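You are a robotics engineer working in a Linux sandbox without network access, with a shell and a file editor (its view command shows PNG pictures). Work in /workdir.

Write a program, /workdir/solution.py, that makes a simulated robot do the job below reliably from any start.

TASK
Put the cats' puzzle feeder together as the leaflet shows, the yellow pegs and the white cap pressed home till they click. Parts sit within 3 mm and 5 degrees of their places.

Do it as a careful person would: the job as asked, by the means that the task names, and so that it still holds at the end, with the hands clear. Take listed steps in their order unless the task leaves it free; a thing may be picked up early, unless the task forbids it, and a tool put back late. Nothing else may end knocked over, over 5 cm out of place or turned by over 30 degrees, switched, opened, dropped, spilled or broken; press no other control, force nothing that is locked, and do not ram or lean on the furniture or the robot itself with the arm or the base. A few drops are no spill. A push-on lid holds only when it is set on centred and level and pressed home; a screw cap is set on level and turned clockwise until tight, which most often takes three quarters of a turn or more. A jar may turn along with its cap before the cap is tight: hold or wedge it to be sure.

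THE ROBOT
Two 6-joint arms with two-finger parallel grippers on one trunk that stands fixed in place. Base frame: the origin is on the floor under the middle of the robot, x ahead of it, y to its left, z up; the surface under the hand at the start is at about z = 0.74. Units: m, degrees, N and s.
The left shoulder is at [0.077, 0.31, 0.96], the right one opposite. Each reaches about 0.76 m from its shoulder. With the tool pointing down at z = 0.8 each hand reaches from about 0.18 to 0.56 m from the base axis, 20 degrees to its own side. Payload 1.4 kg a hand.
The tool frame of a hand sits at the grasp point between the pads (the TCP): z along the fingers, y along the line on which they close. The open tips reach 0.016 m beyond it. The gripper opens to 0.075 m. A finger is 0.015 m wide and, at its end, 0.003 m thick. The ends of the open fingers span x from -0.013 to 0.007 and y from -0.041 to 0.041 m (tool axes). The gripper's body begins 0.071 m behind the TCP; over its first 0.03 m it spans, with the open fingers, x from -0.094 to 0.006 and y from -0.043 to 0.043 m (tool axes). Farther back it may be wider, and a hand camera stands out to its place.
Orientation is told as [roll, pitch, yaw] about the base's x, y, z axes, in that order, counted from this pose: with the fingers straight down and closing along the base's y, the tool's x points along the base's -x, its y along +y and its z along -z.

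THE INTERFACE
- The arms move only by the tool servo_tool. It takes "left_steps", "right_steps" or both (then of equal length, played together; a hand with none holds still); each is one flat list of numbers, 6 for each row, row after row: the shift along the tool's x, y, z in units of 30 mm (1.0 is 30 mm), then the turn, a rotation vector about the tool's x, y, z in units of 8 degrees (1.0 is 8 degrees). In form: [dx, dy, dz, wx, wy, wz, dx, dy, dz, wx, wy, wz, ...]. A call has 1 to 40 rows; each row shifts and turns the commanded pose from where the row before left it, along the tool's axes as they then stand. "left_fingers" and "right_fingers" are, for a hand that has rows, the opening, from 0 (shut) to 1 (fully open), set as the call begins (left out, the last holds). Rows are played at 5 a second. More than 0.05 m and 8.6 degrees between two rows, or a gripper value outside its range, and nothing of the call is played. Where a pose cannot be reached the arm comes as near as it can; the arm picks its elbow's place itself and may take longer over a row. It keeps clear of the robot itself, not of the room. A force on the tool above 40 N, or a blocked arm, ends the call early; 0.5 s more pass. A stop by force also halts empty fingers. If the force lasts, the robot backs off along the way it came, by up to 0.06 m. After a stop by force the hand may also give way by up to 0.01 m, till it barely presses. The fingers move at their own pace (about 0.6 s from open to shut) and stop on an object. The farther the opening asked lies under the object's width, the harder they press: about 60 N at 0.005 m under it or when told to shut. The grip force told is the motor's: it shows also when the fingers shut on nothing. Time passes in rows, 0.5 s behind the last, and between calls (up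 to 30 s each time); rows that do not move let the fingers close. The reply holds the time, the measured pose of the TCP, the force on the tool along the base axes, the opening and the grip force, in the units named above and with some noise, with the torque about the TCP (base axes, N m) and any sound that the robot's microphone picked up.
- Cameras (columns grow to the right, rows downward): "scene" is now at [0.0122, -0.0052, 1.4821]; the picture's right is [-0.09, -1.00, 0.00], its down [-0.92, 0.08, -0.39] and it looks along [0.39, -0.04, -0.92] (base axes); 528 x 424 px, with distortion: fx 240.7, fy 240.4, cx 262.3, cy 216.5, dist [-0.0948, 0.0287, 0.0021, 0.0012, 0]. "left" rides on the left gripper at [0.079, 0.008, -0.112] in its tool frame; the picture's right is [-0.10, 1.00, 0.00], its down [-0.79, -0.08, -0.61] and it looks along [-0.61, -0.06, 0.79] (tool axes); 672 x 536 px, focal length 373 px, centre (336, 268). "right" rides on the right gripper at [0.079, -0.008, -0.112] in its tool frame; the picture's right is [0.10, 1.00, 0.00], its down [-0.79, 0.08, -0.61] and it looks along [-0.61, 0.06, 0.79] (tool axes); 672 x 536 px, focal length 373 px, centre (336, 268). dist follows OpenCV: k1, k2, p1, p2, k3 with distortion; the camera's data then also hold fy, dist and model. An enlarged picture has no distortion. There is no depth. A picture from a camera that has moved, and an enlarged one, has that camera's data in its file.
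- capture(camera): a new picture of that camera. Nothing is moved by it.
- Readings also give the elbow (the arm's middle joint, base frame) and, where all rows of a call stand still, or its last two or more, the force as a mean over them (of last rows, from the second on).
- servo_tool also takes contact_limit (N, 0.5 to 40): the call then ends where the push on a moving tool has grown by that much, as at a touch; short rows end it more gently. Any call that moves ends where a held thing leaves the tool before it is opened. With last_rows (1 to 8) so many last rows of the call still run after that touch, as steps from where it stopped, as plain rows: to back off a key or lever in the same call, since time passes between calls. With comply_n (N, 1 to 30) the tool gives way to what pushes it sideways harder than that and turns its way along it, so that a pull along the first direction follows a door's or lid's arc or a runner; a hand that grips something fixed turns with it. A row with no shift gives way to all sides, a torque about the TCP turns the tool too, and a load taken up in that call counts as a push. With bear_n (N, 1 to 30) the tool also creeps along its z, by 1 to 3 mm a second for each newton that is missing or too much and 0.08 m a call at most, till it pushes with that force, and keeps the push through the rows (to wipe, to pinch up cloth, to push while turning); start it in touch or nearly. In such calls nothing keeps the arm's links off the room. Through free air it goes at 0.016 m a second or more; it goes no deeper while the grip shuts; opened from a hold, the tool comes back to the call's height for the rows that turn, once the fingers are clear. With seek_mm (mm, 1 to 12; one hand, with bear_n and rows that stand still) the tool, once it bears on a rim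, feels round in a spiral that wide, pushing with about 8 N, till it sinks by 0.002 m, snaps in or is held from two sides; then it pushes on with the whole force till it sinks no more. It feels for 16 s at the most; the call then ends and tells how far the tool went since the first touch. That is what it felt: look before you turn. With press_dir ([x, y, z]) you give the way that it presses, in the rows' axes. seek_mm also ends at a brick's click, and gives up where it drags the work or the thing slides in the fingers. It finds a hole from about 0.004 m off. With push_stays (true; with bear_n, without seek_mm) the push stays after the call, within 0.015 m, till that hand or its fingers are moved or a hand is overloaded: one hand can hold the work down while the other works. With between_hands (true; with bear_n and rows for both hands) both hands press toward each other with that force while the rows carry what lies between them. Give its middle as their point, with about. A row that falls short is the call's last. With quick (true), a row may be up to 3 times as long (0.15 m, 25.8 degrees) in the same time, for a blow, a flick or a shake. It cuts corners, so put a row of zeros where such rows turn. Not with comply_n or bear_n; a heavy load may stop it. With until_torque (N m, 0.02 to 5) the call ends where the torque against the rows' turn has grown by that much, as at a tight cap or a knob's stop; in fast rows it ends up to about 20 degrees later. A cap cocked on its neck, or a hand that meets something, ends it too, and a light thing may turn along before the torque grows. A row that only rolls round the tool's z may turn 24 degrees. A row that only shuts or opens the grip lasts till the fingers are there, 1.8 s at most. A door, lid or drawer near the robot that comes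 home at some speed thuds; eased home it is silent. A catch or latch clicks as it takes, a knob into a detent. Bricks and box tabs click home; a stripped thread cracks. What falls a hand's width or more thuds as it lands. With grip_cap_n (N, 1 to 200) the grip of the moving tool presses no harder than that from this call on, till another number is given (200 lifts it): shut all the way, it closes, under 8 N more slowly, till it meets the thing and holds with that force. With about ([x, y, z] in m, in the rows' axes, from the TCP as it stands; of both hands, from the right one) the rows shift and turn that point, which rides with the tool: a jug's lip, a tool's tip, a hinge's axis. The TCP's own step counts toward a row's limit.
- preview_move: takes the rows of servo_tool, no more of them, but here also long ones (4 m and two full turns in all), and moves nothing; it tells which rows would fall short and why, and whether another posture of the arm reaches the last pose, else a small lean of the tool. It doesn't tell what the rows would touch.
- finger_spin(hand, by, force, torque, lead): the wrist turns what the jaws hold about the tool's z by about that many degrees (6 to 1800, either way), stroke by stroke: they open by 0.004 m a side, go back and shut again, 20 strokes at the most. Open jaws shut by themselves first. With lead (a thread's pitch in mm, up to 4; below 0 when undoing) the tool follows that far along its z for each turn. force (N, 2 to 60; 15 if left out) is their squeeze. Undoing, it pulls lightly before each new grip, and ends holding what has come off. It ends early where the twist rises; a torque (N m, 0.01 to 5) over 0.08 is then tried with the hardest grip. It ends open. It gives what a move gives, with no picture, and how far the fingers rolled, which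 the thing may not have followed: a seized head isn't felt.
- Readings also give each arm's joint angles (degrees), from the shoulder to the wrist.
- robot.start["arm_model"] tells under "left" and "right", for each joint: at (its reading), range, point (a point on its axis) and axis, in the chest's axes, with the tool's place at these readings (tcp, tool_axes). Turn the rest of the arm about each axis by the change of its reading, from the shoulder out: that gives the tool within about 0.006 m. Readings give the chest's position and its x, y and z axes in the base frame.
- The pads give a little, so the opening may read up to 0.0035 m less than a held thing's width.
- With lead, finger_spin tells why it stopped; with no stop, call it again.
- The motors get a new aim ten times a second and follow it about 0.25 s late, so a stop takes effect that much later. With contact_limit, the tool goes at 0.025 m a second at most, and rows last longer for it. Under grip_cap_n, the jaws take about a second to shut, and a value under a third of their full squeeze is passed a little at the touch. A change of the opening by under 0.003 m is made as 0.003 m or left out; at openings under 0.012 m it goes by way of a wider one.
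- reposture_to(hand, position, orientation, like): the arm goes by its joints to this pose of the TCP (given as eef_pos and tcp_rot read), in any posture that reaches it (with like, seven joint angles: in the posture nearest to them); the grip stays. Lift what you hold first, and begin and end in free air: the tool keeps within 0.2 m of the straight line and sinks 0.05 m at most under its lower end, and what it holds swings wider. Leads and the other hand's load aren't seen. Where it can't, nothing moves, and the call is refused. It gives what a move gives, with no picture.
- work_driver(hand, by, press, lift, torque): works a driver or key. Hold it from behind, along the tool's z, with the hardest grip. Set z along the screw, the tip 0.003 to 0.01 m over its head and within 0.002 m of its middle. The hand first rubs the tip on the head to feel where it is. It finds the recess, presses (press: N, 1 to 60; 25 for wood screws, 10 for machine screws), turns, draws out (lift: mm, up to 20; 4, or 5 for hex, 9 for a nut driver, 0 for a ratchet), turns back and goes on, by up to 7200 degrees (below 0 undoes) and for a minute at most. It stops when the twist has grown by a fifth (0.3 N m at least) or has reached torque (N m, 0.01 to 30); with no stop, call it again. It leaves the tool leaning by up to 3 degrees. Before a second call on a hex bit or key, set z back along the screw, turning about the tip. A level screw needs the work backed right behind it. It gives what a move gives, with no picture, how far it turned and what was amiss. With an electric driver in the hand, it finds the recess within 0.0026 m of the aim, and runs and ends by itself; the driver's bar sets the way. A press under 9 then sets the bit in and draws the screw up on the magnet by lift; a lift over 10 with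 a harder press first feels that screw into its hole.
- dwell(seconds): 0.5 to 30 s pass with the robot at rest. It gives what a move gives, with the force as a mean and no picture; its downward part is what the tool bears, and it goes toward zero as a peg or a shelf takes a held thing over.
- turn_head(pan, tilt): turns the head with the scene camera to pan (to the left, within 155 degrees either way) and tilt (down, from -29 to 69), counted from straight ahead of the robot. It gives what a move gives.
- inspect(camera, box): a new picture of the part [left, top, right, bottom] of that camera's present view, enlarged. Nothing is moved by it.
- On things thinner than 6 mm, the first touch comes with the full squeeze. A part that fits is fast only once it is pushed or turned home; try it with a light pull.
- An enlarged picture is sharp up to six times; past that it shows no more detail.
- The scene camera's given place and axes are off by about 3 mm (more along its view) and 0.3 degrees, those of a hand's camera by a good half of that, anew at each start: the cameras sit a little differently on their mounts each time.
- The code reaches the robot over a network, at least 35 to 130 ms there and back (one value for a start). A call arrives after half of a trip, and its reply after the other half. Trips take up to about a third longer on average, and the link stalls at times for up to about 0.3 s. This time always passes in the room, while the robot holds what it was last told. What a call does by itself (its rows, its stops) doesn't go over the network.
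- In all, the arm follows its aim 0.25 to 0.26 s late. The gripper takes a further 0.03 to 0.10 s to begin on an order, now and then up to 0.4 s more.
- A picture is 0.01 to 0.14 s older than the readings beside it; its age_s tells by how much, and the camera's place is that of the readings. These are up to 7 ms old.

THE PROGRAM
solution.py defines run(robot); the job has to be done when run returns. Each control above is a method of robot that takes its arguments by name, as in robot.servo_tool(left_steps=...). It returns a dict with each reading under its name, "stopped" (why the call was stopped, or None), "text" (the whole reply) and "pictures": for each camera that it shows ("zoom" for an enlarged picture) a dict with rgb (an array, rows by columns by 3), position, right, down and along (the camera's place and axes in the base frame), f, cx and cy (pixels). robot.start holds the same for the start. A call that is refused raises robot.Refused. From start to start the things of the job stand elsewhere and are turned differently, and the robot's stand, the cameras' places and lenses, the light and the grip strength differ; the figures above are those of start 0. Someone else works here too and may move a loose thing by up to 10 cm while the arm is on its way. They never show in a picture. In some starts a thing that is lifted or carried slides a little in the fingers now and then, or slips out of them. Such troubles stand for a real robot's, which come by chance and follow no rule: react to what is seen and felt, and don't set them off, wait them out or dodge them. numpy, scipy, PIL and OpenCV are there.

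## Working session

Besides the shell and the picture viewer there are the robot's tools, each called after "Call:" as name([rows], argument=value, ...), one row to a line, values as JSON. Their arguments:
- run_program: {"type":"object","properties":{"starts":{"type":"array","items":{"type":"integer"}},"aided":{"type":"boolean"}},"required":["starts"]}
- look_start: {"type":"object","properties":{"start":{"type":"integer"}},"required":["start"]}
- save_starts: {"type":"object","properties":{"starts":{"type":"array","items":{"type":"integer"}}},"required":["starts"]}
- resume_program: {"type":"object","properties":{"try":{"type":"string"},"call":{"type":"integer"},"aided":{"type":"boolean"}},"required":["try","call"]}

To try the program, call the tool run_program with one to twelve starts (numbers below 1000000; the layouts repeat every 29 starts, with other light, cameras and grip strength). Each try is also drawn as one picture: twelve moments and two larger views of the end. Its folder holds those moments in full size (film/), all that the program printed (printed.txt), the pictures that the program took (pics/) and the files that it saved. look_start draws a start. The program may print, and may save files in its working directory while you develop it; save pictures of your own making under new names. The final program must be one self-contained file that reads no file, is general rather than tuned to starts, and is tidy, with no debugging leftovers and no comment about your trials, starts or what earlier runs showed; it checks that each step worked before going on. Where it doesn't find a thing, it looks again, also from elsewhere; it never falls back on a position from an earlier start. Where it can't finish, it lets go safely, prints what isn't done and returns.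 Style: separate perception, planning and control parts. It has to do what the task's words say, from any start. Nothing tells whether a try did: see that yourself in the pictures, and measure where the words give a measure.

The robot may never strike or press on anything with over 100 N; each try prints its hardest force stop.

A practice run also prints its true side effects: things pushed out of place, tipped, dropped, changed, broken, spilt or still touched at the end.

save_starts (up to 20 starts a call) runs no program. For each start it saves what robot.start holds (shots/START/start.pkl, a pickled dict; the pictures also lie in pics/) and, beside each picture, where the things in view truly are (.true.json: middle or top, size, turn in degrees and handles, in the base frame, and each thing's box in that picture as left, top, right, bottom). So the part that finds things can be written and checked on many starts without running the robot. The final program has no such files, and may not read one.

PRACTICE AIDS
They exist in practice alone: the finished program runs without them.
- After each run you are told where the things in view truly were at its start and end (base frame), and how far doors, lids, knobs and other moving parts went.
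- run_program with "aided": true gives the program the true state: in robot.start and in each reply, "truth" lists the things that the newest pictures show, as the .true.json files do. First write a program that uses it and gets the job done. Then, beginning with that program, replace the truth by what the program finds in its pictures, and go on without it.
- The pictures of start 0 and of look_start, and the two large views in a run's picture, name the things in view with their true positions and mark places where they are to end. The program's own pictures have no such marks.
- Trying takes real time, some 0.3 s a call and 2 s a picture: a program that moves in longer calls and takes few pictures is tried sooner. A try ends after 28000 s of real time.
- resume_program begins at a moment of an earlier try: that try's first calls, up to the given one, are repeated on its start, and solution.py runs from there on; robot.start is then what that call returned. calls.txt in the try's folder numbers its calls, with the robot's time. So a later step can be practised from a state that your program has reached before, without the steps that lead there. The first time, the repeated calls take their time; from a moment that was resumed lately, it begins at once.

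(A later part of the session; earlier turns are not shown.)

```bash
cd /workdir; cat src/e_finding.py src/f_armmodel.py
```

```text
# ======================================================================================================================
# Perception: finding the board, the trays and the parts
# ======================================================================================================================

WORK_LOW, WORK_HIGH = np.array([0.14, -0.68]), np.array([0.80, 0.68])  # the part of the table that is searched
CELL = 0.004  # the grain of the plan view


def plan_view(view, z):
    """The picture redrawn from straight above for things at the level z; rows run along x, columns along y."""
    x, y = np.meshgrid(*(np.arange(low, high, CELL) for low, high in zip(WORK_LOW, WORK_HIGH)), indexing="ij")
    pixels = view.project(np.stack([x, y, np.full_like(x, z)], -1))
    return view.colours(pixels) * view.inside(pixels)[..., None]


def plan_cells(points):
    return (np.asarray(points)[..., 1::-1] - WORK_LOW[::-1]) / CELL


def find_rectangle(evidence, half):
    """The level pose on the table at which a rectangle of that half size best covers the evidence, and its score."""
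    size = int(np.linalg.norm(half) / CELL) + 5
    x, y = np.meshgrid(*[np.arange(-size, size + 1) * CELL] * 2, indexing="ij")
    best = (-np.inf, None)
    for yaw in range(0, 180, 3):
        c, s = np.cos(np.radians(yaw)), np.sin(np.radians(yaw))
        beyond = np.maximum(np.abs(c * x + s * y) - half[0], np.abs(c * y - s * x) - half[1])
        kernel = np.float32(ramp(beyond, CELL / 2, -CELL / 2) * 2 - (beyond < 3 * CELL))
        fit = cv2.filter2D(np.float32(evidence), -1, kernel / (4 * half[0] * half[1] / CELL ** 2),
                           borderType=cv2.BORDER_CONSTANT)
        cell = np.unravel_index(np.argmax(fit), fit.shape)
        if fit[cell] > best[0]:
            best = (fit[cell], pose(rot(Z, yaw), (*(WORK_LOW + np.array(cell) * CELL), TABLE)))
    return best[1], best[0]


def rectangle_rim(view, frame, half, z, spacing=0.006):
    """Points on a level rectangle of a frame, with the outward normals in the picture."""
    points, outward = [], []
    for axis, sign in itertools.product((0, 1), (1, -1)):
        along = np.arange(-half[1 - axis] + spacing, half[1 - axis] - spacing / 2, spacing)
        side = np.full((len(along), 3), z)
        side[:, axis], side[:, 1 - axis] = sign * half[axis], along
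        points.append(side)
        outward.append(np.tile(sign * frame[:3, axis], (len(along), 1)))
    points, outward = apply(frame, np.vstack(points)), np.vstack(outward)
    return points, curve_normals(view, points, np.cross(frame[:3, 2], outward), outward)


def board_openings():
    return ([(middle, WELL_RADIUS) for middle in WELLS] + [(middle, PEG_HOLE_RADIUS) for middle in PEG_HOLES]
            + [(middle, TUNNEL_HOLE_RADIUS) for middle in TUNNEL_HOLES])


def board_circles(view, board, spacing=2.5):
    circles = [circle(view, board, (*middle, BOARD_TOP), radius, spacing) for middle, radius in board_openings()]
    return np.vstack([c[0] for c in circles]), np.vstack([c[1] for c in circles])


def board_edges(view, board, reach, hidden):
    """The board's holes, wells and rim, measured in a picture."""
    middle = view.on_level(view.centre, TABLE)
    nearest = apply(board, np.clip(apply(inverse(board), middle), (*-BOARD_HALF, 0), (*BOARD_HALF, 0)))
    reach = reach * view.f / max(np.linalg.norm(nearest - view.eye), 0.15)
    rim = find_edges(view, *rectangle_rim(view, board, BOARD_HALF, BOARD_TOP), reach, hidden, board_rim_strength)
    rim.weights *= 0.5
    return [find_edges(view, *board_circles(view, board), reach, hidden, hollow_strength), rim]


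def board_wood(rgb):
    hue, saturation, value = hue_saturation(rgb)
    return ramp(np.abs(hue - 39), 9, 6) * ramp(saturation, 0.38, 0.48) * ramp(value, 0.1, 0.2)


def fit_board(view, guess, seated, shift=0.01, level=True):
    """Fits the board, with these parts seated on it, near a guess. Returns its pose and the share of edges found."""
    spread = spread_of((shift, shift, 1e-5), (1e-3, 1e-3, 5)) if level else spread_of((shift, shift, 0.004), (.35, .35, 5))
    reaches = [r for r in (0.012, 0.008, 0.005, 0.003) if r <= 1.2 * shift] + [0.002, 0.0015]

    def measure(board, reach):
        return board_edges(view, board, reach, view.cover([apply(board, p) for p in seated + [AXLE_PIECE]], 3))
    board, _, edges = refine(guess, measure, spread, reaches)
    return board, float(np.mean([np.divide(*np.add(agreement([e], 0.001), (0, 1))) for e in edges]))


def find_board(view, seated):
    """The board's pose, or None."""
    guess, cover = find_rectangle(board_wood(plan_view(view, TABLE + BOARD_TOP)), BOARD_HALF)
    if cover < 0.35:
        return None
    board, share = max((fit_board(view, guess @ pose(rot(Z, yaw)), seated) for yaw in (0, 180)), key=lambda f: f[1])
    return board if share > 0.5 else None


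def find_trays(view):
    """The trays as lists of convex pieces."""
    hue, saturation, value = hue_saturation(plan_view(view, TABLE + 0.006))
    table = np.median(value[value > 0.02])
    dark = (value < 0.62 * table) & (value > 0.02) & ((saturation < 0.12) | ((np.abs(hue - 215) < 40) & (saturation < 0.4)))
    hue, saturation, _ = hue_saturation(plan_view(view, TABLE + 0.02))
    rack = ramp(np.abs(hue - 29), 6, 4) * ramp(saturation, 0.38, 0.46) * ramp(saturation, 0.72, 0.64)
    evidence = np.float32(dark) + cv2.morphologyEx(np.float32(dark), cv2.MORPH_CLOSE, np.ones((19, 19))) * ~dark * 0.7
    evidence[:int((0.25 - WORK_LOW[0]) / CELL)] = 0
    trays = []
    for _ in range(2):
        frame, cover = find_rectangle(evidence, (0.125, 0.0825))
        if cover < 0.45:
            break
        rim = cv2.convexHull(np.int32(plan_cells(apply(frame, block((-135, -95, 0), (135, 95, 0))))))
        cv2.fillConvexPoly(evidence, rim, 0)
        probes = np.array([(x, 0.052, 0) for x in np.linspace(-0.1, 0.1, 15)]
                          + [(0.08, y, 0) for y in np.linspace(-0.065, -0.005, 6)])
        turned = [frame @ pose(rot(Z, yaw)) for yaw in (0, 180)]
        wood = [map_coordinates(rack, plan_cells(apply(f, probes)).T[::-1], order=1).mean() for f in turned]
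        model = SPINNER_TRAY if max(wood) > 0.25 else CUP_TRAY
        frame = fit_tray(view, turned[int(np.argmax(wood))], model)
        trays.append([apply(frame, piece) for piece in model])
    return trays


def fit_tray(view, guess, model):
    half = model[0].max(0)
    hidden = np.zeros(view.size[::-1], bool)

    def measure(frame, reach):
        points, normals = silhouette(view, [apply(frame, model[0])], 6)
        return [find_edges(view, points, normals, reach * view.scale(frame[:3, 3]), hidden, hollow_strength)]
    return refine(guess, measure, spread_of((0.01, 0.01, 1e-5), (1e-3, 1e-3, 5)), (0.01, 0.006, 0.003, 0.002))[0]


def resting_turns(kind):
    """The orientations in which a part may be lying about."""
    def spun(tilts, step, end=360):
        return [rot(Z, yaw) @ tilt for tilt in tilts for yaw in range(0, end, step)]
    upright, flipped = [np.eye(3)], [rot(X, 180)]
    if kind is PEG:
        return upright + flipped + spun([rot(X, 90)], 12)
    if kind is SPINNER:
        return spun(upright + flipped, 10, 90)
    if kind is TUNNEL:
        return spun([rot(X, 23), rot(X, 90), rot(Y, 90)], 15) + spun(upright + flipped, 15, 180)
    if kind is LID:
        return upright + spun([rot(X, 17), rot(X, 135)], 30)
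    return upright + flipped + spun([rot(X, 90)], 15)


def match(view, kind, poses, evidence, reach):
    """Slides each pose across the picture to where the part best covers the evidence (1 for, -1 against, 0 hidden).

    Returns (gain, pose) pairs, best first; the gain is in pixels.
    """
    middle = np.mean([p[:3, 3] for p in poses], 0)
    scale = view.scale(middle)
    shrink = min(1.0, 28 / (kind.radius * scale))
    spread = max(np.linalg.norm(p[:3, 3] - middle) for p in poses)
    half, slide = int(((kind.radius + spread) * 1.35 * scale) * shrink) + 3, int(reach * scale * shrink) + 1
    centre = view.project(middle)
    size = 2 * (half + slide) + 1
    to_patch = np.c_[np.eye(2) * shrink, half + slide - centre * shrink]
    patch = cv2.warpAffine(np.float32(evidence), to_patch, (size, size), flags=cv2.INTER_LINEAR)
    results = []
    for candidate in poses:
        shape = np.zeros((2 * half + 1, 2 * half + 1), np.uint8)
        for piece in kind.pieces:
            corners = (view.project(apply(candidate, piece)) - centre) * shrink + half
            cv2.fillConvexPoly(shape, cv2.convexHull(np.int32(corners * 16)), 1, shift=4)
        margin = cv2.dilate(shape, np.ones((5, 5), np.uint8)) - shape
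        fit = (cv2.matchTemplate(patch, np.float32(shape), cv2.TM_CCORR)
               - 0.5 * cv2.matchTemplate(np.maximum(patch, 0), np.float32(margin), cv2.TM_CCORR))
        _, gain, _, cell = cv2.minMaxLoc(fit)
        offset = view.camera[:3, :2] @ ((np.array(cell) - slide) / shrink / scale)
        results.append((gain / shrink ** 2, shifted(candidate, offset)))
    return sorted(results, key=lambda r: -r[0])


def coverage(view, part, like, hidden):
    """The share of a part's unhidden pixels that have its colour, and their number."""
    mask = view.cover(part.pieces()) & ~hidden
    return (float(like[mask].mean()) if mask.any() else 0.0), int(mask.sum())


def crop(view, point, radius):
    """The part of a view round a point."""
    middle, half = view.project(point), radius * view.scale(point)
    low = np.clip(np.floor(middle - half), 0, view.size - 8).astype(int)
    high = np.clip(np.ceil(middle + half), low + 8, view.size).astype(int)
    part = object.__new__(View)
    part.rgb, part.camera, part.f = view.rgb[low[1]:high[1], low[0]:high[0]], view.camera, view.f
    part.centre, part.size = view.centre - low, high - low
    return part, (slice(low[1], high[1]), slice(low[0], high[0]))


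def height_of(points, supports):
    """The height of the table, or of the support on it, under each point."""
    heights = np.full(len(points), TABLE)
    for piece in supports:
        corner = piece[0]
        sides = np.array([piece[4] - corner, piece[2] - corner])[:, :2]
        shares = (points[:, :2] - corner[:2]) @ sides.T / np.sum(sides ** 2, 1)
        heights = np.where(np.all((shares > 0) & (shares < 1), 1), np.maximum(heights, piece[:, 2].max()), heights)
    return heights


def surface_points(pieces, spacing):
    """Points all over the faces of convex pieces, about that far apart."""
    points = []
    for piece in pieces:
        for a, b, c in piece[ConvexHull(piece).simplices]:
            count = int(max(np.linalg.norm(b - a), np.linalg.norm(c - a), np.linalg.norm(c - b)) / spacing * 1.5) + 1
            i, j = np.tril_indices(count + 1)
            points.append(a + np.outer(count - i, b - a) / count + np.outer(j, c - a) / count)
    points = np.vstack(points)
    return points[np.unique(np.rint(points / spacing), axis=0, return_index=True)[1]]


def rest(view, part, supports):
    """Slides a part along the line of sight till it stands on what is under it."""
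    points = apply(part.pose, SKIN[part.kind])
    sight = unit(part.position - view.eye)
    steps = np.arange(-0.04, 0.04, 0.0005)
    if part.kind in (PEG, TUNNEL) and part.tilt < 8 and height_of(part.position[None], supports)[0] > TABLE + 0.01:
        points = points[SKIN[part.kind][:, 2] > -0.0172]  # its pins stand in holes
    depths = np.array([np.sort(height_of(points + step * sight, supports) - (points + step * sight)[:, 2])[-3]
                       for step in steps])
    sunk = np.flatnonzero(depths > 0.0015)
    step = steps[sunk[0]] - 0.0015 if len(sunk) else 0.0
    return shifted(part.pose, step * sight)


def fit_loose(view, kind, guess, like, hidden, supports):
    """Fits a part that lies about in the overview."""
    current = guess
    for reaches in ((0.005, 0.004, 0.003), (0.002, 0.0015, 0.001)):
        sight = unit(current[:3, 3] - view.eye)
        spread = spread_of(0.005, 8)
        spread[:3, :3] -= np.outer(sight, sight) * (0.005 ** 2 - 0.001 ** 2)
        current, _, edges = refine(current, lambda p, reach: part_edges(view, Part(kind, p), reach, hidden), spread, reaches)
        if reaches[0] > 0.003:
            current = rest(view, Part(kind, current), supports)
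    found, looked = agreement(edges, 0.001)
    share, _ = coverage(view, Part(kind, current), like, hidden)
    return Part(kind, current, 0.6 * found / (looked + 4) + 0.4 * share)


def find_parts(view, kind, ignored, supports):
    """All parts of a kind that the overview shows outside the ignored pixels."""
    like = likeness(kind, view.rgb) * ~ignored
    others = ignored.copy()
    for other in KINDS:
        if other is not kind and other is not CAP:
            others |= cv2.erode(np.uint8(likeness(other, view.rgb) > 0.6), np.ones((3, 3))) > 0
    parts = []
    for _ in range(12):
        count, labels, stats, middles = cv2.connectedComponentsWithStats(
            cv2.morphologyEx(np.uint8(like > 0.5), cv2.MORPH_OPEN, np.ones((3, 3))))
        if count < 2:
            break
        blob = 1 + np.argmax(stats[1:, cv2.CC_STAT_AREA])
        spot = view.on_level(middles[blob], TABLE + 0.015)
        area = stats[blob, cv2.CC_STAT_AREA] / view.scale(spot) ** 2
        if area < 0.25 * LEAST_AREA[kind]:
            break
        reach = max(0.012, stats[blob, 2:4].max() / view.scale(spot) / 2 - 0.3 * kind.radius)
        near, window = crop(view, spot, 1.4 * kind.radius + reach + 0.01)
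        hidden = others[window]
        poses = [pose(turned, spot) for turned in resting_turns(kind)]
        ranked = match(near, kind, poses, (2 * like[window] - 1) * ~hidden, reach)
        part = max((fit_loose(near, kind, guess, like[window], hidden, supports) for guess in varied(kind, ranked)),
                   key=lambda p: p.score - 0.0004 * p.tilt * (kind is not PEG))
        covered = near.cover(part.pieces(), 2)
        if part.score > 0.5 and like[window][covered].sum() / near.scale(spot) ** 2 > 0.4 * LEAST_AREA[kind]:
            parts.append(part)
            like[window][covered] = 0
            others[window] |= near.cover(part.pieces())
        else:
            like[labels == blob] = 0
    return parts


def turn_apart(kind, a, b):
    """The angle between two orientations of a part, its symmetry allowed for."""
    if not kind.period:
        return angle_between(a[:3, 2], b[:3, 2])
    return min(gap(a, b @ pose(rot(Z, yaw)))[1] for yaw in range(0, 360, kind.period))


def varied(kind, ranked, count=6):
    """The best matches that differ from each other."""
    chosen = []
    for gain, candidate in ranked:
        if gain < ranked[0][0] - 0.25 * abs(ranked[0][0]) or len(chosen) == count:
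            break
        if all(turn_apart(kind, candidate, c) > 16 or gap(candidate, c)[0] > 0.01 for c in chosen):
            chosen.append(candidate)
    return chosen


SKIN = {kind: surface_points(kind.pieces, 0.003) for kind in KINDS}
LEAST_AREA = {CUP: 16e-4, LID: 12e-4, TUNNEL: 12e-4, PEG: 5e-4, SPINNER: 12e-4, CAP: 2e-4}  # as seen, in square metres


# ======================================================================================================================
# Perception: where the hand truly is
# ======================================================================================================================

def cross_matrix(v):
    return np.cross(v, np.eye(3)).T


def about(origin, other):
    """The matrix that turns a twist about one origin into the same motion as a twist about another."""
    return np.block([[np.eye(3), -cross_matrix(other - origin)], [np.zeros((3, 3)), np.eye(3)]])


class ArmModel:
    """Learns by how much a tool's true pose differs from what the motors tell (a Kalman filter).

    The unknowns are offsets of the joints, the tool and the arm's base, the joints' sag and play under the links'
    weight, and a remainder that holds only near the place where it was measured.
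    """
    LASTING = np.r_[[0.04] * 6, [0.003] * 3, [0.02] * 3, [0.004] * 3, [0.02] * 3, 0.003, 0.003, 0.01, 0.01, [0.01] * 3]
    LOCAL = np.r_[[0.0015] * 3, [0.005] * 3]
    LOCAL_REACH = 0.15

    def __init__(self, side):
        self.side = side
        self.state = np.zeros(len(self.LASTING) + 6)
        self.covariance = np.diag(np.r_[self.LASTING, self.LOCAL] ** 2)
        self.measured_at = np.eye(4)

    def design(self, read):
        """The tool's twist for each unknown."""
        points, axes, _ = arm_frames(solve_arm(read, self.side)[0], self.side)
        tcp = read[:3, 3]
        joints = np.c_[np.cross(axes, tcp - points), axes].T
        masses = np.array([1.4, 1.0, 0.45, 0.4, 0.6])
        middles = np.array([points[1:3].mean(0), points[2:4].mean(0), points[3], points[4], apply(read, (-0.04, 0, -0.11))])
        torques = np.array([np.cross(masses[j - 1:] @ (middles[j - 1:] - points[j]), -9.8 * Z) @ axes[j]
                            for j in range(1, 6)])
        return np.hstack([joints, np.kron(np.eye(2), read[:3, :3]), np.eye(6), joints[:, 1:5] * torques[:4],
                          joints[:, 3:] * np.tanh(torques[2:] / 0.05), np.eye(6)])

    def belief(self, read):
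        """The state and its covariance at a pose; the remainder fades with the way from where it was measured."""
        distance, angle = gap(read, self.measured_at)
        kept = np.exp(-((distance + 0.002 * angle) / self.LOCAL_REACH) ** 2 / 2)
        fading = np.r_[np.ones(len(self.LASTING)), [kept] * 6]
        fresh = np.diag(np.r_[0 * self.LASTING, (1.08 - kept ** 2) * self.LOCAL ** 2])
        return fading * self.state, self.covariance * np.outer(fading, fading) + fresh

    def true(self, read):
        return nudged(read, self.design(read) @ self.belief(read)[0])

    def read(self, true):
        """What the motors tell when the tool is at that pose."""
        read = true
        for _ in range(3):
            read = nudged(read, twist_between(self.true(read), true))
        return read

    def spread(self, read, origin):
        """The covariance of the tool's twist about an origin."""
        design = about(read[:3, 3], origin) @ self.design(read)
        return design @ self.belief(read)[1] @ design.T

    def learn(self, read, expected, seen, spread, remaining):
        """Takes in that the hand's camera saw a thing elsewhere than expected.

        spread and remaining are the covariances of that difference before and after the fit.
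        """
        state, covariance = self.belief(read)
        design, believed = self.design(read), self.true(read)
        implied = expected @ inverse(seen) @ believed
        change = about(read[:3, 3], expected[:3, 3])
        gain = covariance @ (change @ design).T @ np.linalg.inv(spread)
        self.state = state + gain @ change @ (twist_between(read, implied) - design @ state)
        self.covariance = covariance - gain @ (spread - remaining) @ gain.T
        self.measured_at = read


def slide_board(view, board, hidden, reach=64):
    """Turns the board about the camera to where its edges best meet the picture's."""
    brightness = np.log(cv2.GaussianBlur(view.rgb.sum(2), (0, 0), 2) + 0.05)
    yellowness = np.log(cv2.GaussianBlur((view.rgb[..., 0] + 0.02) / (view.rgb[..., 2] + 0.02), (0, 0), 2))
    slopes = [[np.pad(g * ~hidden, 2 * reach) for g in np.gradient(image)] for image in (brightness, -yellowness)]
    shifts = np.arange(-reach, reach + 1, 2)

    def swung(rotvec):
        return view.camera @ pose(turn(rotvec)) @ inverse(view.camera)
    best = (-np.inf, board)
    for roll, nearer in itertools.product(np.radians(np.arange(-8, 9, 2)), (-0.008, 0, 0.008)):
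        guess = shifted(swung(roll * Z) @ board, nearer * view.camera[:3, 2])
        total = np.zeros((len(shifts), len(shifts)), np.float32)
        outlines = board_circles(view, guess, 8), rectangle_rim(view, guess, BOARD_HALF, BOARD_TOP, 0.008)
        for (points, normals), (down, right) in zip(outlines, slopes):
            pixels = view.project(points)
            seen = view.inside(pixels, 1 - reach) & (view.local(points)[:, 2] > 0.03)
            for (x, y), (nx, ny) in zip(pixels[seen].astype(int) + reach, np.float32(normals[seen])):
                window = np.s_[y:y + 2 * reach + 1:2, x:x + 2 * reach + 1:2]
                total += np.clip(right[window] * nx + down[window] * ny, -0.05, 0.05)
        _, score, _, (x, y) = cv2.minMaxLoc(total)
        if score > best[0]:
            best = (score, swung(np.array([-shifts[y], shifts[x], 0]) / view.f) @ guess)
    return best[1]
```

```bash
cd /workdir/dev; cat x0.py x1b.py x2.py x2b.py
```

```text
# experiment helpers
LOG=[]
NAMES={'treat cup':CUP,'cup lid':LID,'paw tunnel':TUNNEL,'puzzle peg':PEG,'paddle spinner':SPINNER,'axle cap':CAP}
def read_pose(r,h):
    a=r[h+'_tcp_rot']; return pose(rot(Z,a[2])@rot(Y,a[1])@rot(X,a[0])@DOWN,r[h+'_eef_pos'])
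def R1(x,n=1): return np.round(x,n).tolist()
class Arm:
    def __init__(s,robot,h): s.robot=robot; s.h=h; s.r=robot.start; s.model=ArmModel(h); s.gains=(1,1,1)
    @property
    def read(s): return read_pose(s.r,s.h)
    @property
    def T(s): return s.model.true(s.read)
    @property
    def width(s): return s.r[s.h+'_grip_width']
    @property
    def force(s): return np.array(s.r.get(s.h+'_mean force',s.r[s.h+'_force']))
    def say(s,tag):
        extra=[l for l in s.r['text'].split('\n') if not l.startswith(('left_','right_','chest','head','time')) and 'joints allow' not in l]
        print(tag,R1(s.T[:3,3]*1000),'F',R1(s.force),'w',s.width,'g',s.r[s.h+'_grip_force'],extra)
    def play(s,P,fingers=None,**kw):
        rows=[]
        for a,b in zip(P[:-1],P[1:]):
            D=inverse(a)@b; rows+=[float(v) for v in np.r_[D[:3,3]/.03,np.degrees(rotvec_of(D[:3,:3]))/8]]
        for i in range(0,len(rows),240):
            k={s.h+'_steps':rows[i:i+240]}
            if fingers is not None: k[s.h+'_fingers']=float(fingers/OPEN)
            s.r=s.robot.servo_tool(**k,**kw)
            if s.r['stopped']: s.say('STOP'); break
    def still(s,n=1,fingers=None,**kw): s.play([np.eye(4)]*(n+1),fingers,**kw)
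    def swing_q(s,q1,**kw):
        q0=solve_arm(s.read,s.h)[0]; n=1
        while True:
            P=[forward(q0+(q1-q0)*k/n,s.h) for k in range(n+1)]
            g=np.array([gap(a,b) for a,b in zip(P[:-1],P[1:])]).max(0)
            if g[0]<.035 and g[1]<8: break
            n+=1
        s.play(P,**kw)
    def swing(s,T,**kw): s.swing_q(solve_arm(s.model.read(T),s.h)[0],**kw)
    def go(s,T,step=.02,swing=7,**kw): s.play(blend(s.read,s.model.read(T),step,swing),**kw)
    def settle(s,T,tol=.0004,n=5):
        for i in range(n):
            d,a=gap(s.T,T)
            if d<tol and a<.4: break
            s.go(T)
        return i,round(gap(s.T,T)[0]*1000,2),round(gap(s.T,T)[1],2)
    def view(s,tag='',box=None):
        r=s.robot.inspect(camera=s.h,box=box) if box else s.robot.capture(camera=s.h)
        p=r['pictures']['zoom' if box else s.h]; s.truth=r.get('truth')
        LOG.append(dict(tag=tag,h=s.h,r={k:v for k,v in s.r.items() if k not in('pictures','truth')},pic=p,true=s.T,truth=s.truth,gains=s.gains))
        return View.of(p,s.T@inverse(s.read)@camera_pose(p),s.gains)
    def zoom(s,v,point,radius,tag=''):
        u=v.project(point); h=max(radius*v.scale(point),45)
        return s.view(tag,[int(max(u[0]-h*1.25,0)),int(max(u[1]-h,0)),int(min(u[0]+h*1.25,672)),int(min(u[1]+h,536))])
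    def fingers_mask(s,v): return v.cover([apply(s.T,p) for p in hand_pieces(s.width)],.02*v.f)
    def see_board(s,B,extra=(),slide=True):
        v=s.view('board'); hid=s.fingers_mask(v)|v.cover(list(extra),10)
        S=s.model.spread(s.read,B[:3,3])+spread_of(.0003,.05); old=s.T
        P,C,E=refine(slide_board(v,B,hid) if slide else B,lambda b,r:board_edges(v,b,r,hid|v.cover([apply(b,AXLE_PIECE)],3)),S,(.005,.003,.002,.0012,.0008),B)
        s.model.learn(s.read,B,P,S,C); print('  board',R1(twist_between(old,s.T)*[1e3,1e3,1e3,57,57,57]),R1(agreement(E),0))
        v.camera=s.T@inverse(old)@v.camera
        return v
    def see_part(s,part,shift=.006,angle=6,v=None,tag='part'):
        v=v or s.view(tag); hid=s.fingers_mask(v)
        P,C,E=refine(part.pose,lambda p,r:part_edges(v,Part(part.kind,p),r,hid),spread_of(shift,angle),[r for r in(.012,.008,.005) if r<2.1*shift]+[.003,.002,.001])
        z=s.zoom(v,P[:3,3],part.kind.radius*1.1,tag+'z'); hid=s.fingers_mask(z)
        P,C,E=refine(P,lambda p,r:part_edges(z,Part(part.kind,p),r,hid),spread_of(shift,angle),(.002,.001,.0006),part.pose)
        LOG[-1]['fit']=(part.kind.name,P)
        print('  ',tag,part.kind.name,R1(twist_between(part.pose,P)*[1e3,1e3,1e3,57,57,57]),R1(agreement(E),0),R1(np.sqrt(np.diag(C))[:3]*1000,2))
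        return Part(part.kind,P)
PARK={h:np.array([70*SIDE[h],0,95,75,0,0.]) for h in SIDE}
def tool(h,c,tilt,spin=0,yaw=None):
    head=heading(np.asarray(c)-shoulder(h))
    if yaw is not None: spin=wrap(yaw-head,180)
    return pose(rot(Z,head)@rot(Y,-tilt)@rot(Z,spin)@DOWN,c)
def reach(h,c,spin=0,yaw=None,least=0):
    for tilt in range(least,55,3):
        T=tool(h,c,tilt,spin,yaw)
        if solve_arm([T,shifted(T,[0,0,.06])],h)[1].min()>3: return T,tilt
    raise Exception('no reach')
def truth(robot,show=()):
    tr=robot.capture(camera='scene')['truth']
    B=[t for t in tr if t['name']=='puzzle board'][0]; B=pose(rot(Z,B['yaw']),[*B['centre'][:2],TABLE])
    for t in tr:
        if t['name'] in show and np.all(abs(apply(inverse(B),t['centre'])[:2])<.16): print('   T',t['name'],R1(apply(inverse(B),t['centre'])*1000),t['tilt'])
    return B,tr
def begin(robot,hands=SIDE):
    A={h:Arm(robot,h) for h in SIDE}
    for h in SIDE: A[h].swing_q(PARK[h])
    robot.turn_head(pan=0,tilt=57)
    B,tr=truth(robot)
    for h in hands:
        a=A[h]
        a.swing(pose(rot(Z,20*SIDE[h])@rot(Y,-5)@DOWN,[.22,.27*SIDE[h],.93])); a.view('tips'); a.gains=white_balance(LOG[-1]['pic']['rgb'][:200,150:520])
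        for spin in (-50,50,0):
            T,_=reach(h,B[:3,3]+[0,0,.13],spin); a.swing(T); a.see_board(B)
        a.swing_q(PARK[h])
    return A,B,tr
def up(T,d): return shifted(T,[0,0,d])
def run(robot):
    try: main(robot)
    except Exception: traceback.print_exc(file=sys.stdout)
    pickle.dump(LOG,open('log.pkl','wb'))
def descend(a,T,limit=6,step=.004,**kw):
    a.go(T,step=step,contact_limit=limit,**kw)
def pick(a,part,G,width,cap=None):
    """G: tool pose relative to part position (world orientation)"""
    pre=G@pose(position=[0,0,-.045]); a.swing(up(pre,.06),fingers=OPEN); a.go(pre); p=a.see_part(part)
    G=shifted(G,p.position-part.position)
    a.go(G@pose(position=[0,0,-.03]),fingers=width); print('  settle',a.settle(G@pose(position=[0,0,-.03]))); a.go(G,step=.008); print('  settle',a.settle(G))
    a.still(6,0.,**({'grip_cap_n':cap} if cap else {})); a.say('grip')
    held=inverse(a.T)@p.pose
    a.go(up(a.T,.09)); a.say('lifted')
    return held
def place(a,kind,held,B,target,entry,seated,**kw):
    """target: part pose; entry: how far above the seat it starts to enter"""
    def tool_for(held,dz):
        P=a.T@held; best=None
        tgt=target
        if not kind.period:
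            R=turn_onto(P[:3,2],Z)@P[:3,:3]
            c=[pose(rot(Z,y)@R,target[:3,3]) for y in range(-120,121,10)]
        else: c=[target@pose(rot(Z,y)) for y in range(0,360,kind.period)]
        Ts=[up(t@inverse(held),dz) for t in c]; q,m=solve_arm(Ts,a.h)
        return c[int(np.argmax(np.minimum(m,8)-.02*abs(q[:,5])))]
    tgt=tool_for(held,entry)
    a.swing(up(tgt@inverse(held),entry+.06)); a.go(up(tgt@inverse(held),entry+.012))
    for i in range(2):
        v=a.see_board(B,seated+Part(kind,a.T@held).pieces(),slide=i==0)
        held=inverse(a.T)@a.see_part(Part(kind,a.T@held),.002,3,v,'held').pose
        if not kind.period:
            P=a.T@held; tgt=pose(turn_onto(P[:3,2],Z)@P[:3,:3],target[:3,3])
        print('  settle',a.settle(up(tgt@inverse(held),entry+(.006 if i==0 else .003))))
    def state(tag):
        a.say(tag+' '+str(R1(((a.T@held)[:3,3]-target[:3,3])*1000)))
    a.still(3); state('above')
    descend(a,up(tgt@inverse(held),-.012),**kw); state('down')
    return held,state
def creep(a,T,dz0,dz1,step=.003,log=None):
    """descend in small steps, correcting sideways"""
    out=[]
    for dz in np.arange(dz0,dz1-1e-6,-step):
        a.go(up(T,dz)); out.append(R1(twist_between(T,a.T)[:3]*1000))
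    print('  creep',out)
def find_by_hand(a,kind,c,tag='find'):
    T,_=reach(a.h,np.array(c)+[0,0,.07]); a.swing(up(T,.03),fingers=OPEN); a.go(T); v=a.view(tag); hid=a.fingers_mask(v)
    like=likeness(kind,v.rgb)
    ranked=match(v,kind,[pose(t,c) for t in resting_turns(kind)],(2*like-1)*~hid,.012); best=None
    for g in varied(kind,ranked):
        P,C,E=refine(g,lambda p,r:part_edges(v,Part(kind,p),r,hid),spread_of(.006,10),(.005,.003,.002,.001)); n,m=agreement(E)
        if best is None or n/(m+10)>best[0]: best=(n/(m+10),P)
    return a.see_part(Part(kind,best[1]),.003,4,v)
def hand_points(width):
    return surface_points(hand_pieces(width)+[box_corners((.07,-.022,-.14),(.1,.022,-.105)),box_corners((-.09,-.04,-.17),(.0,.04,-.1))],.008)
def main(robot):
    A,B,tr=begin(robot); l,r=A['left'],A['right']; r.swing_q(PARK['right'])
    for it in range(3):
        d=np.array([.36,0,TABLE])-B[:3,3]; print('board',R1(B[:3,3]*1000),round(heading(B[:3,0])))
        if np.linalg.norm(d)<.03: break
        hw=[(h,apply(B,(*w,0))) for w in WELLS for h in SIDE]; hw=[(h,w) for h,w in hw if np.linalg.norm((w-shoulder(h))[:2])<.6]
        h,w=max(hw,key=lambda p:abs(unit(p[1]-B[:3,3])@unit(d))+.3*(unit(p[1]-B[:3,3])@unit(d))); a=A[h]
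        T,_=reach(h,w+[0,0,.030]); a.swing(up(T,.08),fingers=.01); a.see_board(B); a.go(T); a.settle(T,.001); a.say('in well')
        for k in np.linspace(0,1,6)[1:]: a.go(shifted(T,k*(d+unit(d)*.015)),step=.01); a.say('drag')
        a.go(shifted(a.T,-.012*unit(d))); a.go(up(a.T,.1)); a.swing_q(PARK[h]); B,tr=truth(robot)
    pegs=sorted([t for t in tr if t['name']=='puzzle peg'],key=lambda t:np.linalg.norm(t['centre']-shoulder('right')))
    from scipy.spatial import cKDTree
    for n,t in enumerate(pegs[:2]):
        p=find_by_hand(r,PEG,t['centre']); ax=p.pose[:3,2]
        G,tilt=reach('right',apply(p.pose,(0,0,-.008))+[0,0,.010],yaw=heading(ax))
        r.go(up(G,.03),fingers=.035); r.settle(up(G,.03),.001); creep(r,G,.012,0,.004); r.still(6,0.); r.say('grip'); held=inverse(r.T)@p.pose
        r.go(up(r.T,.1))
        # handover search
        HG,HR=hand_points(.016),hand_points(.035); tree=cKDTree(HG); cands=[]
        for spin in range(0,360,30):
            take=pose(rot(Z,spin)@DOWN,[0,0,.027]); rel=held@take
            clear=tree.query(apply(rel,HR))[0].min()
            if clear<.006: continue
            Ts=np.array([tool('right',[x,-.02,.89],f,s)@pose(rot(X,k)) for x in(.3,.36) for f in range(0,91,15) for s in range(-105,106,15) for k in range(-60,61,15)])
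            q1,m1=solve_arm(Ts,'right'); q2,m2=solve_arm(Ts@rel,'left'); m3=solve_arm(Ts@rel@pose(position=[0,0,-.05]),'left')[1]
            sc=np.minimum(np.minimum(m1,m2),m3)-200*np.maximum(0,np.maximum(Ts[:,2,2],(Ts@rel)[:,2,2])+.3); i=np.argmax(sc); cands.append((sc[i]+500*min(clear,.015),clear,spin,Ts[i],take,q1[i],q2[i]))
        sc,clear,spin,TG,take,q1,q2=max(cands,key=lambda c:c[0]); print('handover',round(sc),round(clear*1000),spin,R1(q1,0),R1(q2,0))
        r.swing(TG); r.say('present')
        p=r.see_part(Part(PEG,r.T@held),.002,4,tag='held')
        l.swing(p.pose@take@pose(position=[0,0,-.1]),fingers=.04); l.go(p.pose@take@pose(position=[0,0,-.035])); l.say('pre')
        p=l.see_part(p,.005,3,tag='offered'); robot.capture(camera='scene')
        l.settle(p.pose@take@pose(position=[0,0,-.02]),.001); l.go(p.pose@take,step=.008); print(l.settle(p.pose@take,.001)); l.say('at')
        l.still(6,0.); l.say('took'); robot.capture(camera='scene'); held=inverse(l.T)@p.pose
        r.still(3,.04); r.go(r.T@pose(position=[0,0,-.06])); r.say('back'); r.swing_q(PARK['right'])
        tgt=pose(position=apply(B,(*PEG_HOLES[n],.039)))
        cs=[pose(rot(Z,y),tgt[:3,3]) for y in range(0,360,10)]; q,m=solve_arm([up(c@inverse(held),.05) for c in cs],'left'); tgt=cs[int(np.argmax(np.minimum(m,8)-.02*abs(q[:,5])))]
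        l.swing(up(tgt@inverse(held),.09)); l.go(up(tgt@inverse(held),.026))
        for i in range(2):
            v=l.see_board(B,Part(PEG,l.T@held).pieces(),slide=i==0)
            held=inverse(l.T)@l.see_part(Part(PEG,l.T@held),.002,3,v,'held').pose
            P=l.T@held; tgt=pose(turn_onto(P[:3,2],Z)@P[:3,:3],tgt[:3,3])
            if i==0: l.settle(up(tgt@inverse(held),.026),.001)
        creep(l,tgt@inverse(held),.024,.012)
        def state(tag): l.say(tag+' '+str(R1(((l.T@held)[:3,3]-tgt[:3,3])*1000)))
        for f in (4,10,20,30):
            l.still(5,bear_n=f,press_dir=R1(-l.read[2,:3],4)); state('bear%d'%f)
        l.still(4,.04); l.go(up(l.T,.08)); l.swing_q(PARK['left']); B,tr=truth(robot,['puzzle peg'])
def creep(a,T,dz0,dz1,step=.003,log=None):
    """descend in small steps, correcting sideways"""
    out=[]
    for dz in np.arange(dz0,dz1-1e-6,-step):
        a.go(up(T,dz)); out.append(R1(twist_between(T,a.T)[:3]*1000))
    print('  creep',out)
def find_by_hand(a,kind,c,tag='find'):
    T,_=reach(a.h,np.array(c)+[0,0,.07]); a.swing(up(T,.03),fingers=OPEN); a.go(T); v=a.view(tag); hid=a.fingers_mask(v)
    like=likeness(kind,v.rgb)
    ranked=match(v,kind,[pose(t,c) for t in resting_turns(kind)],(2*like-1)*~hid,.012); best=None
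    for g in varied(kind,ranked):
        P,C,E=refine(g,lambda p,r:part_edges(v,Part(kind,p),r,hid),spread_of(.006,10),(.005,.003,.002,.001)); n,m=agreement(E)
        if best is None or n/(m+10)>best[0]: best=(n/(m+10),P)
    return a.see_part(Part(kind,best[1]),.003,4,v)
def hand_points(width):
    return surface_points(hand_pieces(width)+[box_corners((.07,-.022,-.14),(.1,.022,-.105)),box_corners((-.09,-.04,-.17),(.0,.04,-.1))],.008)
```

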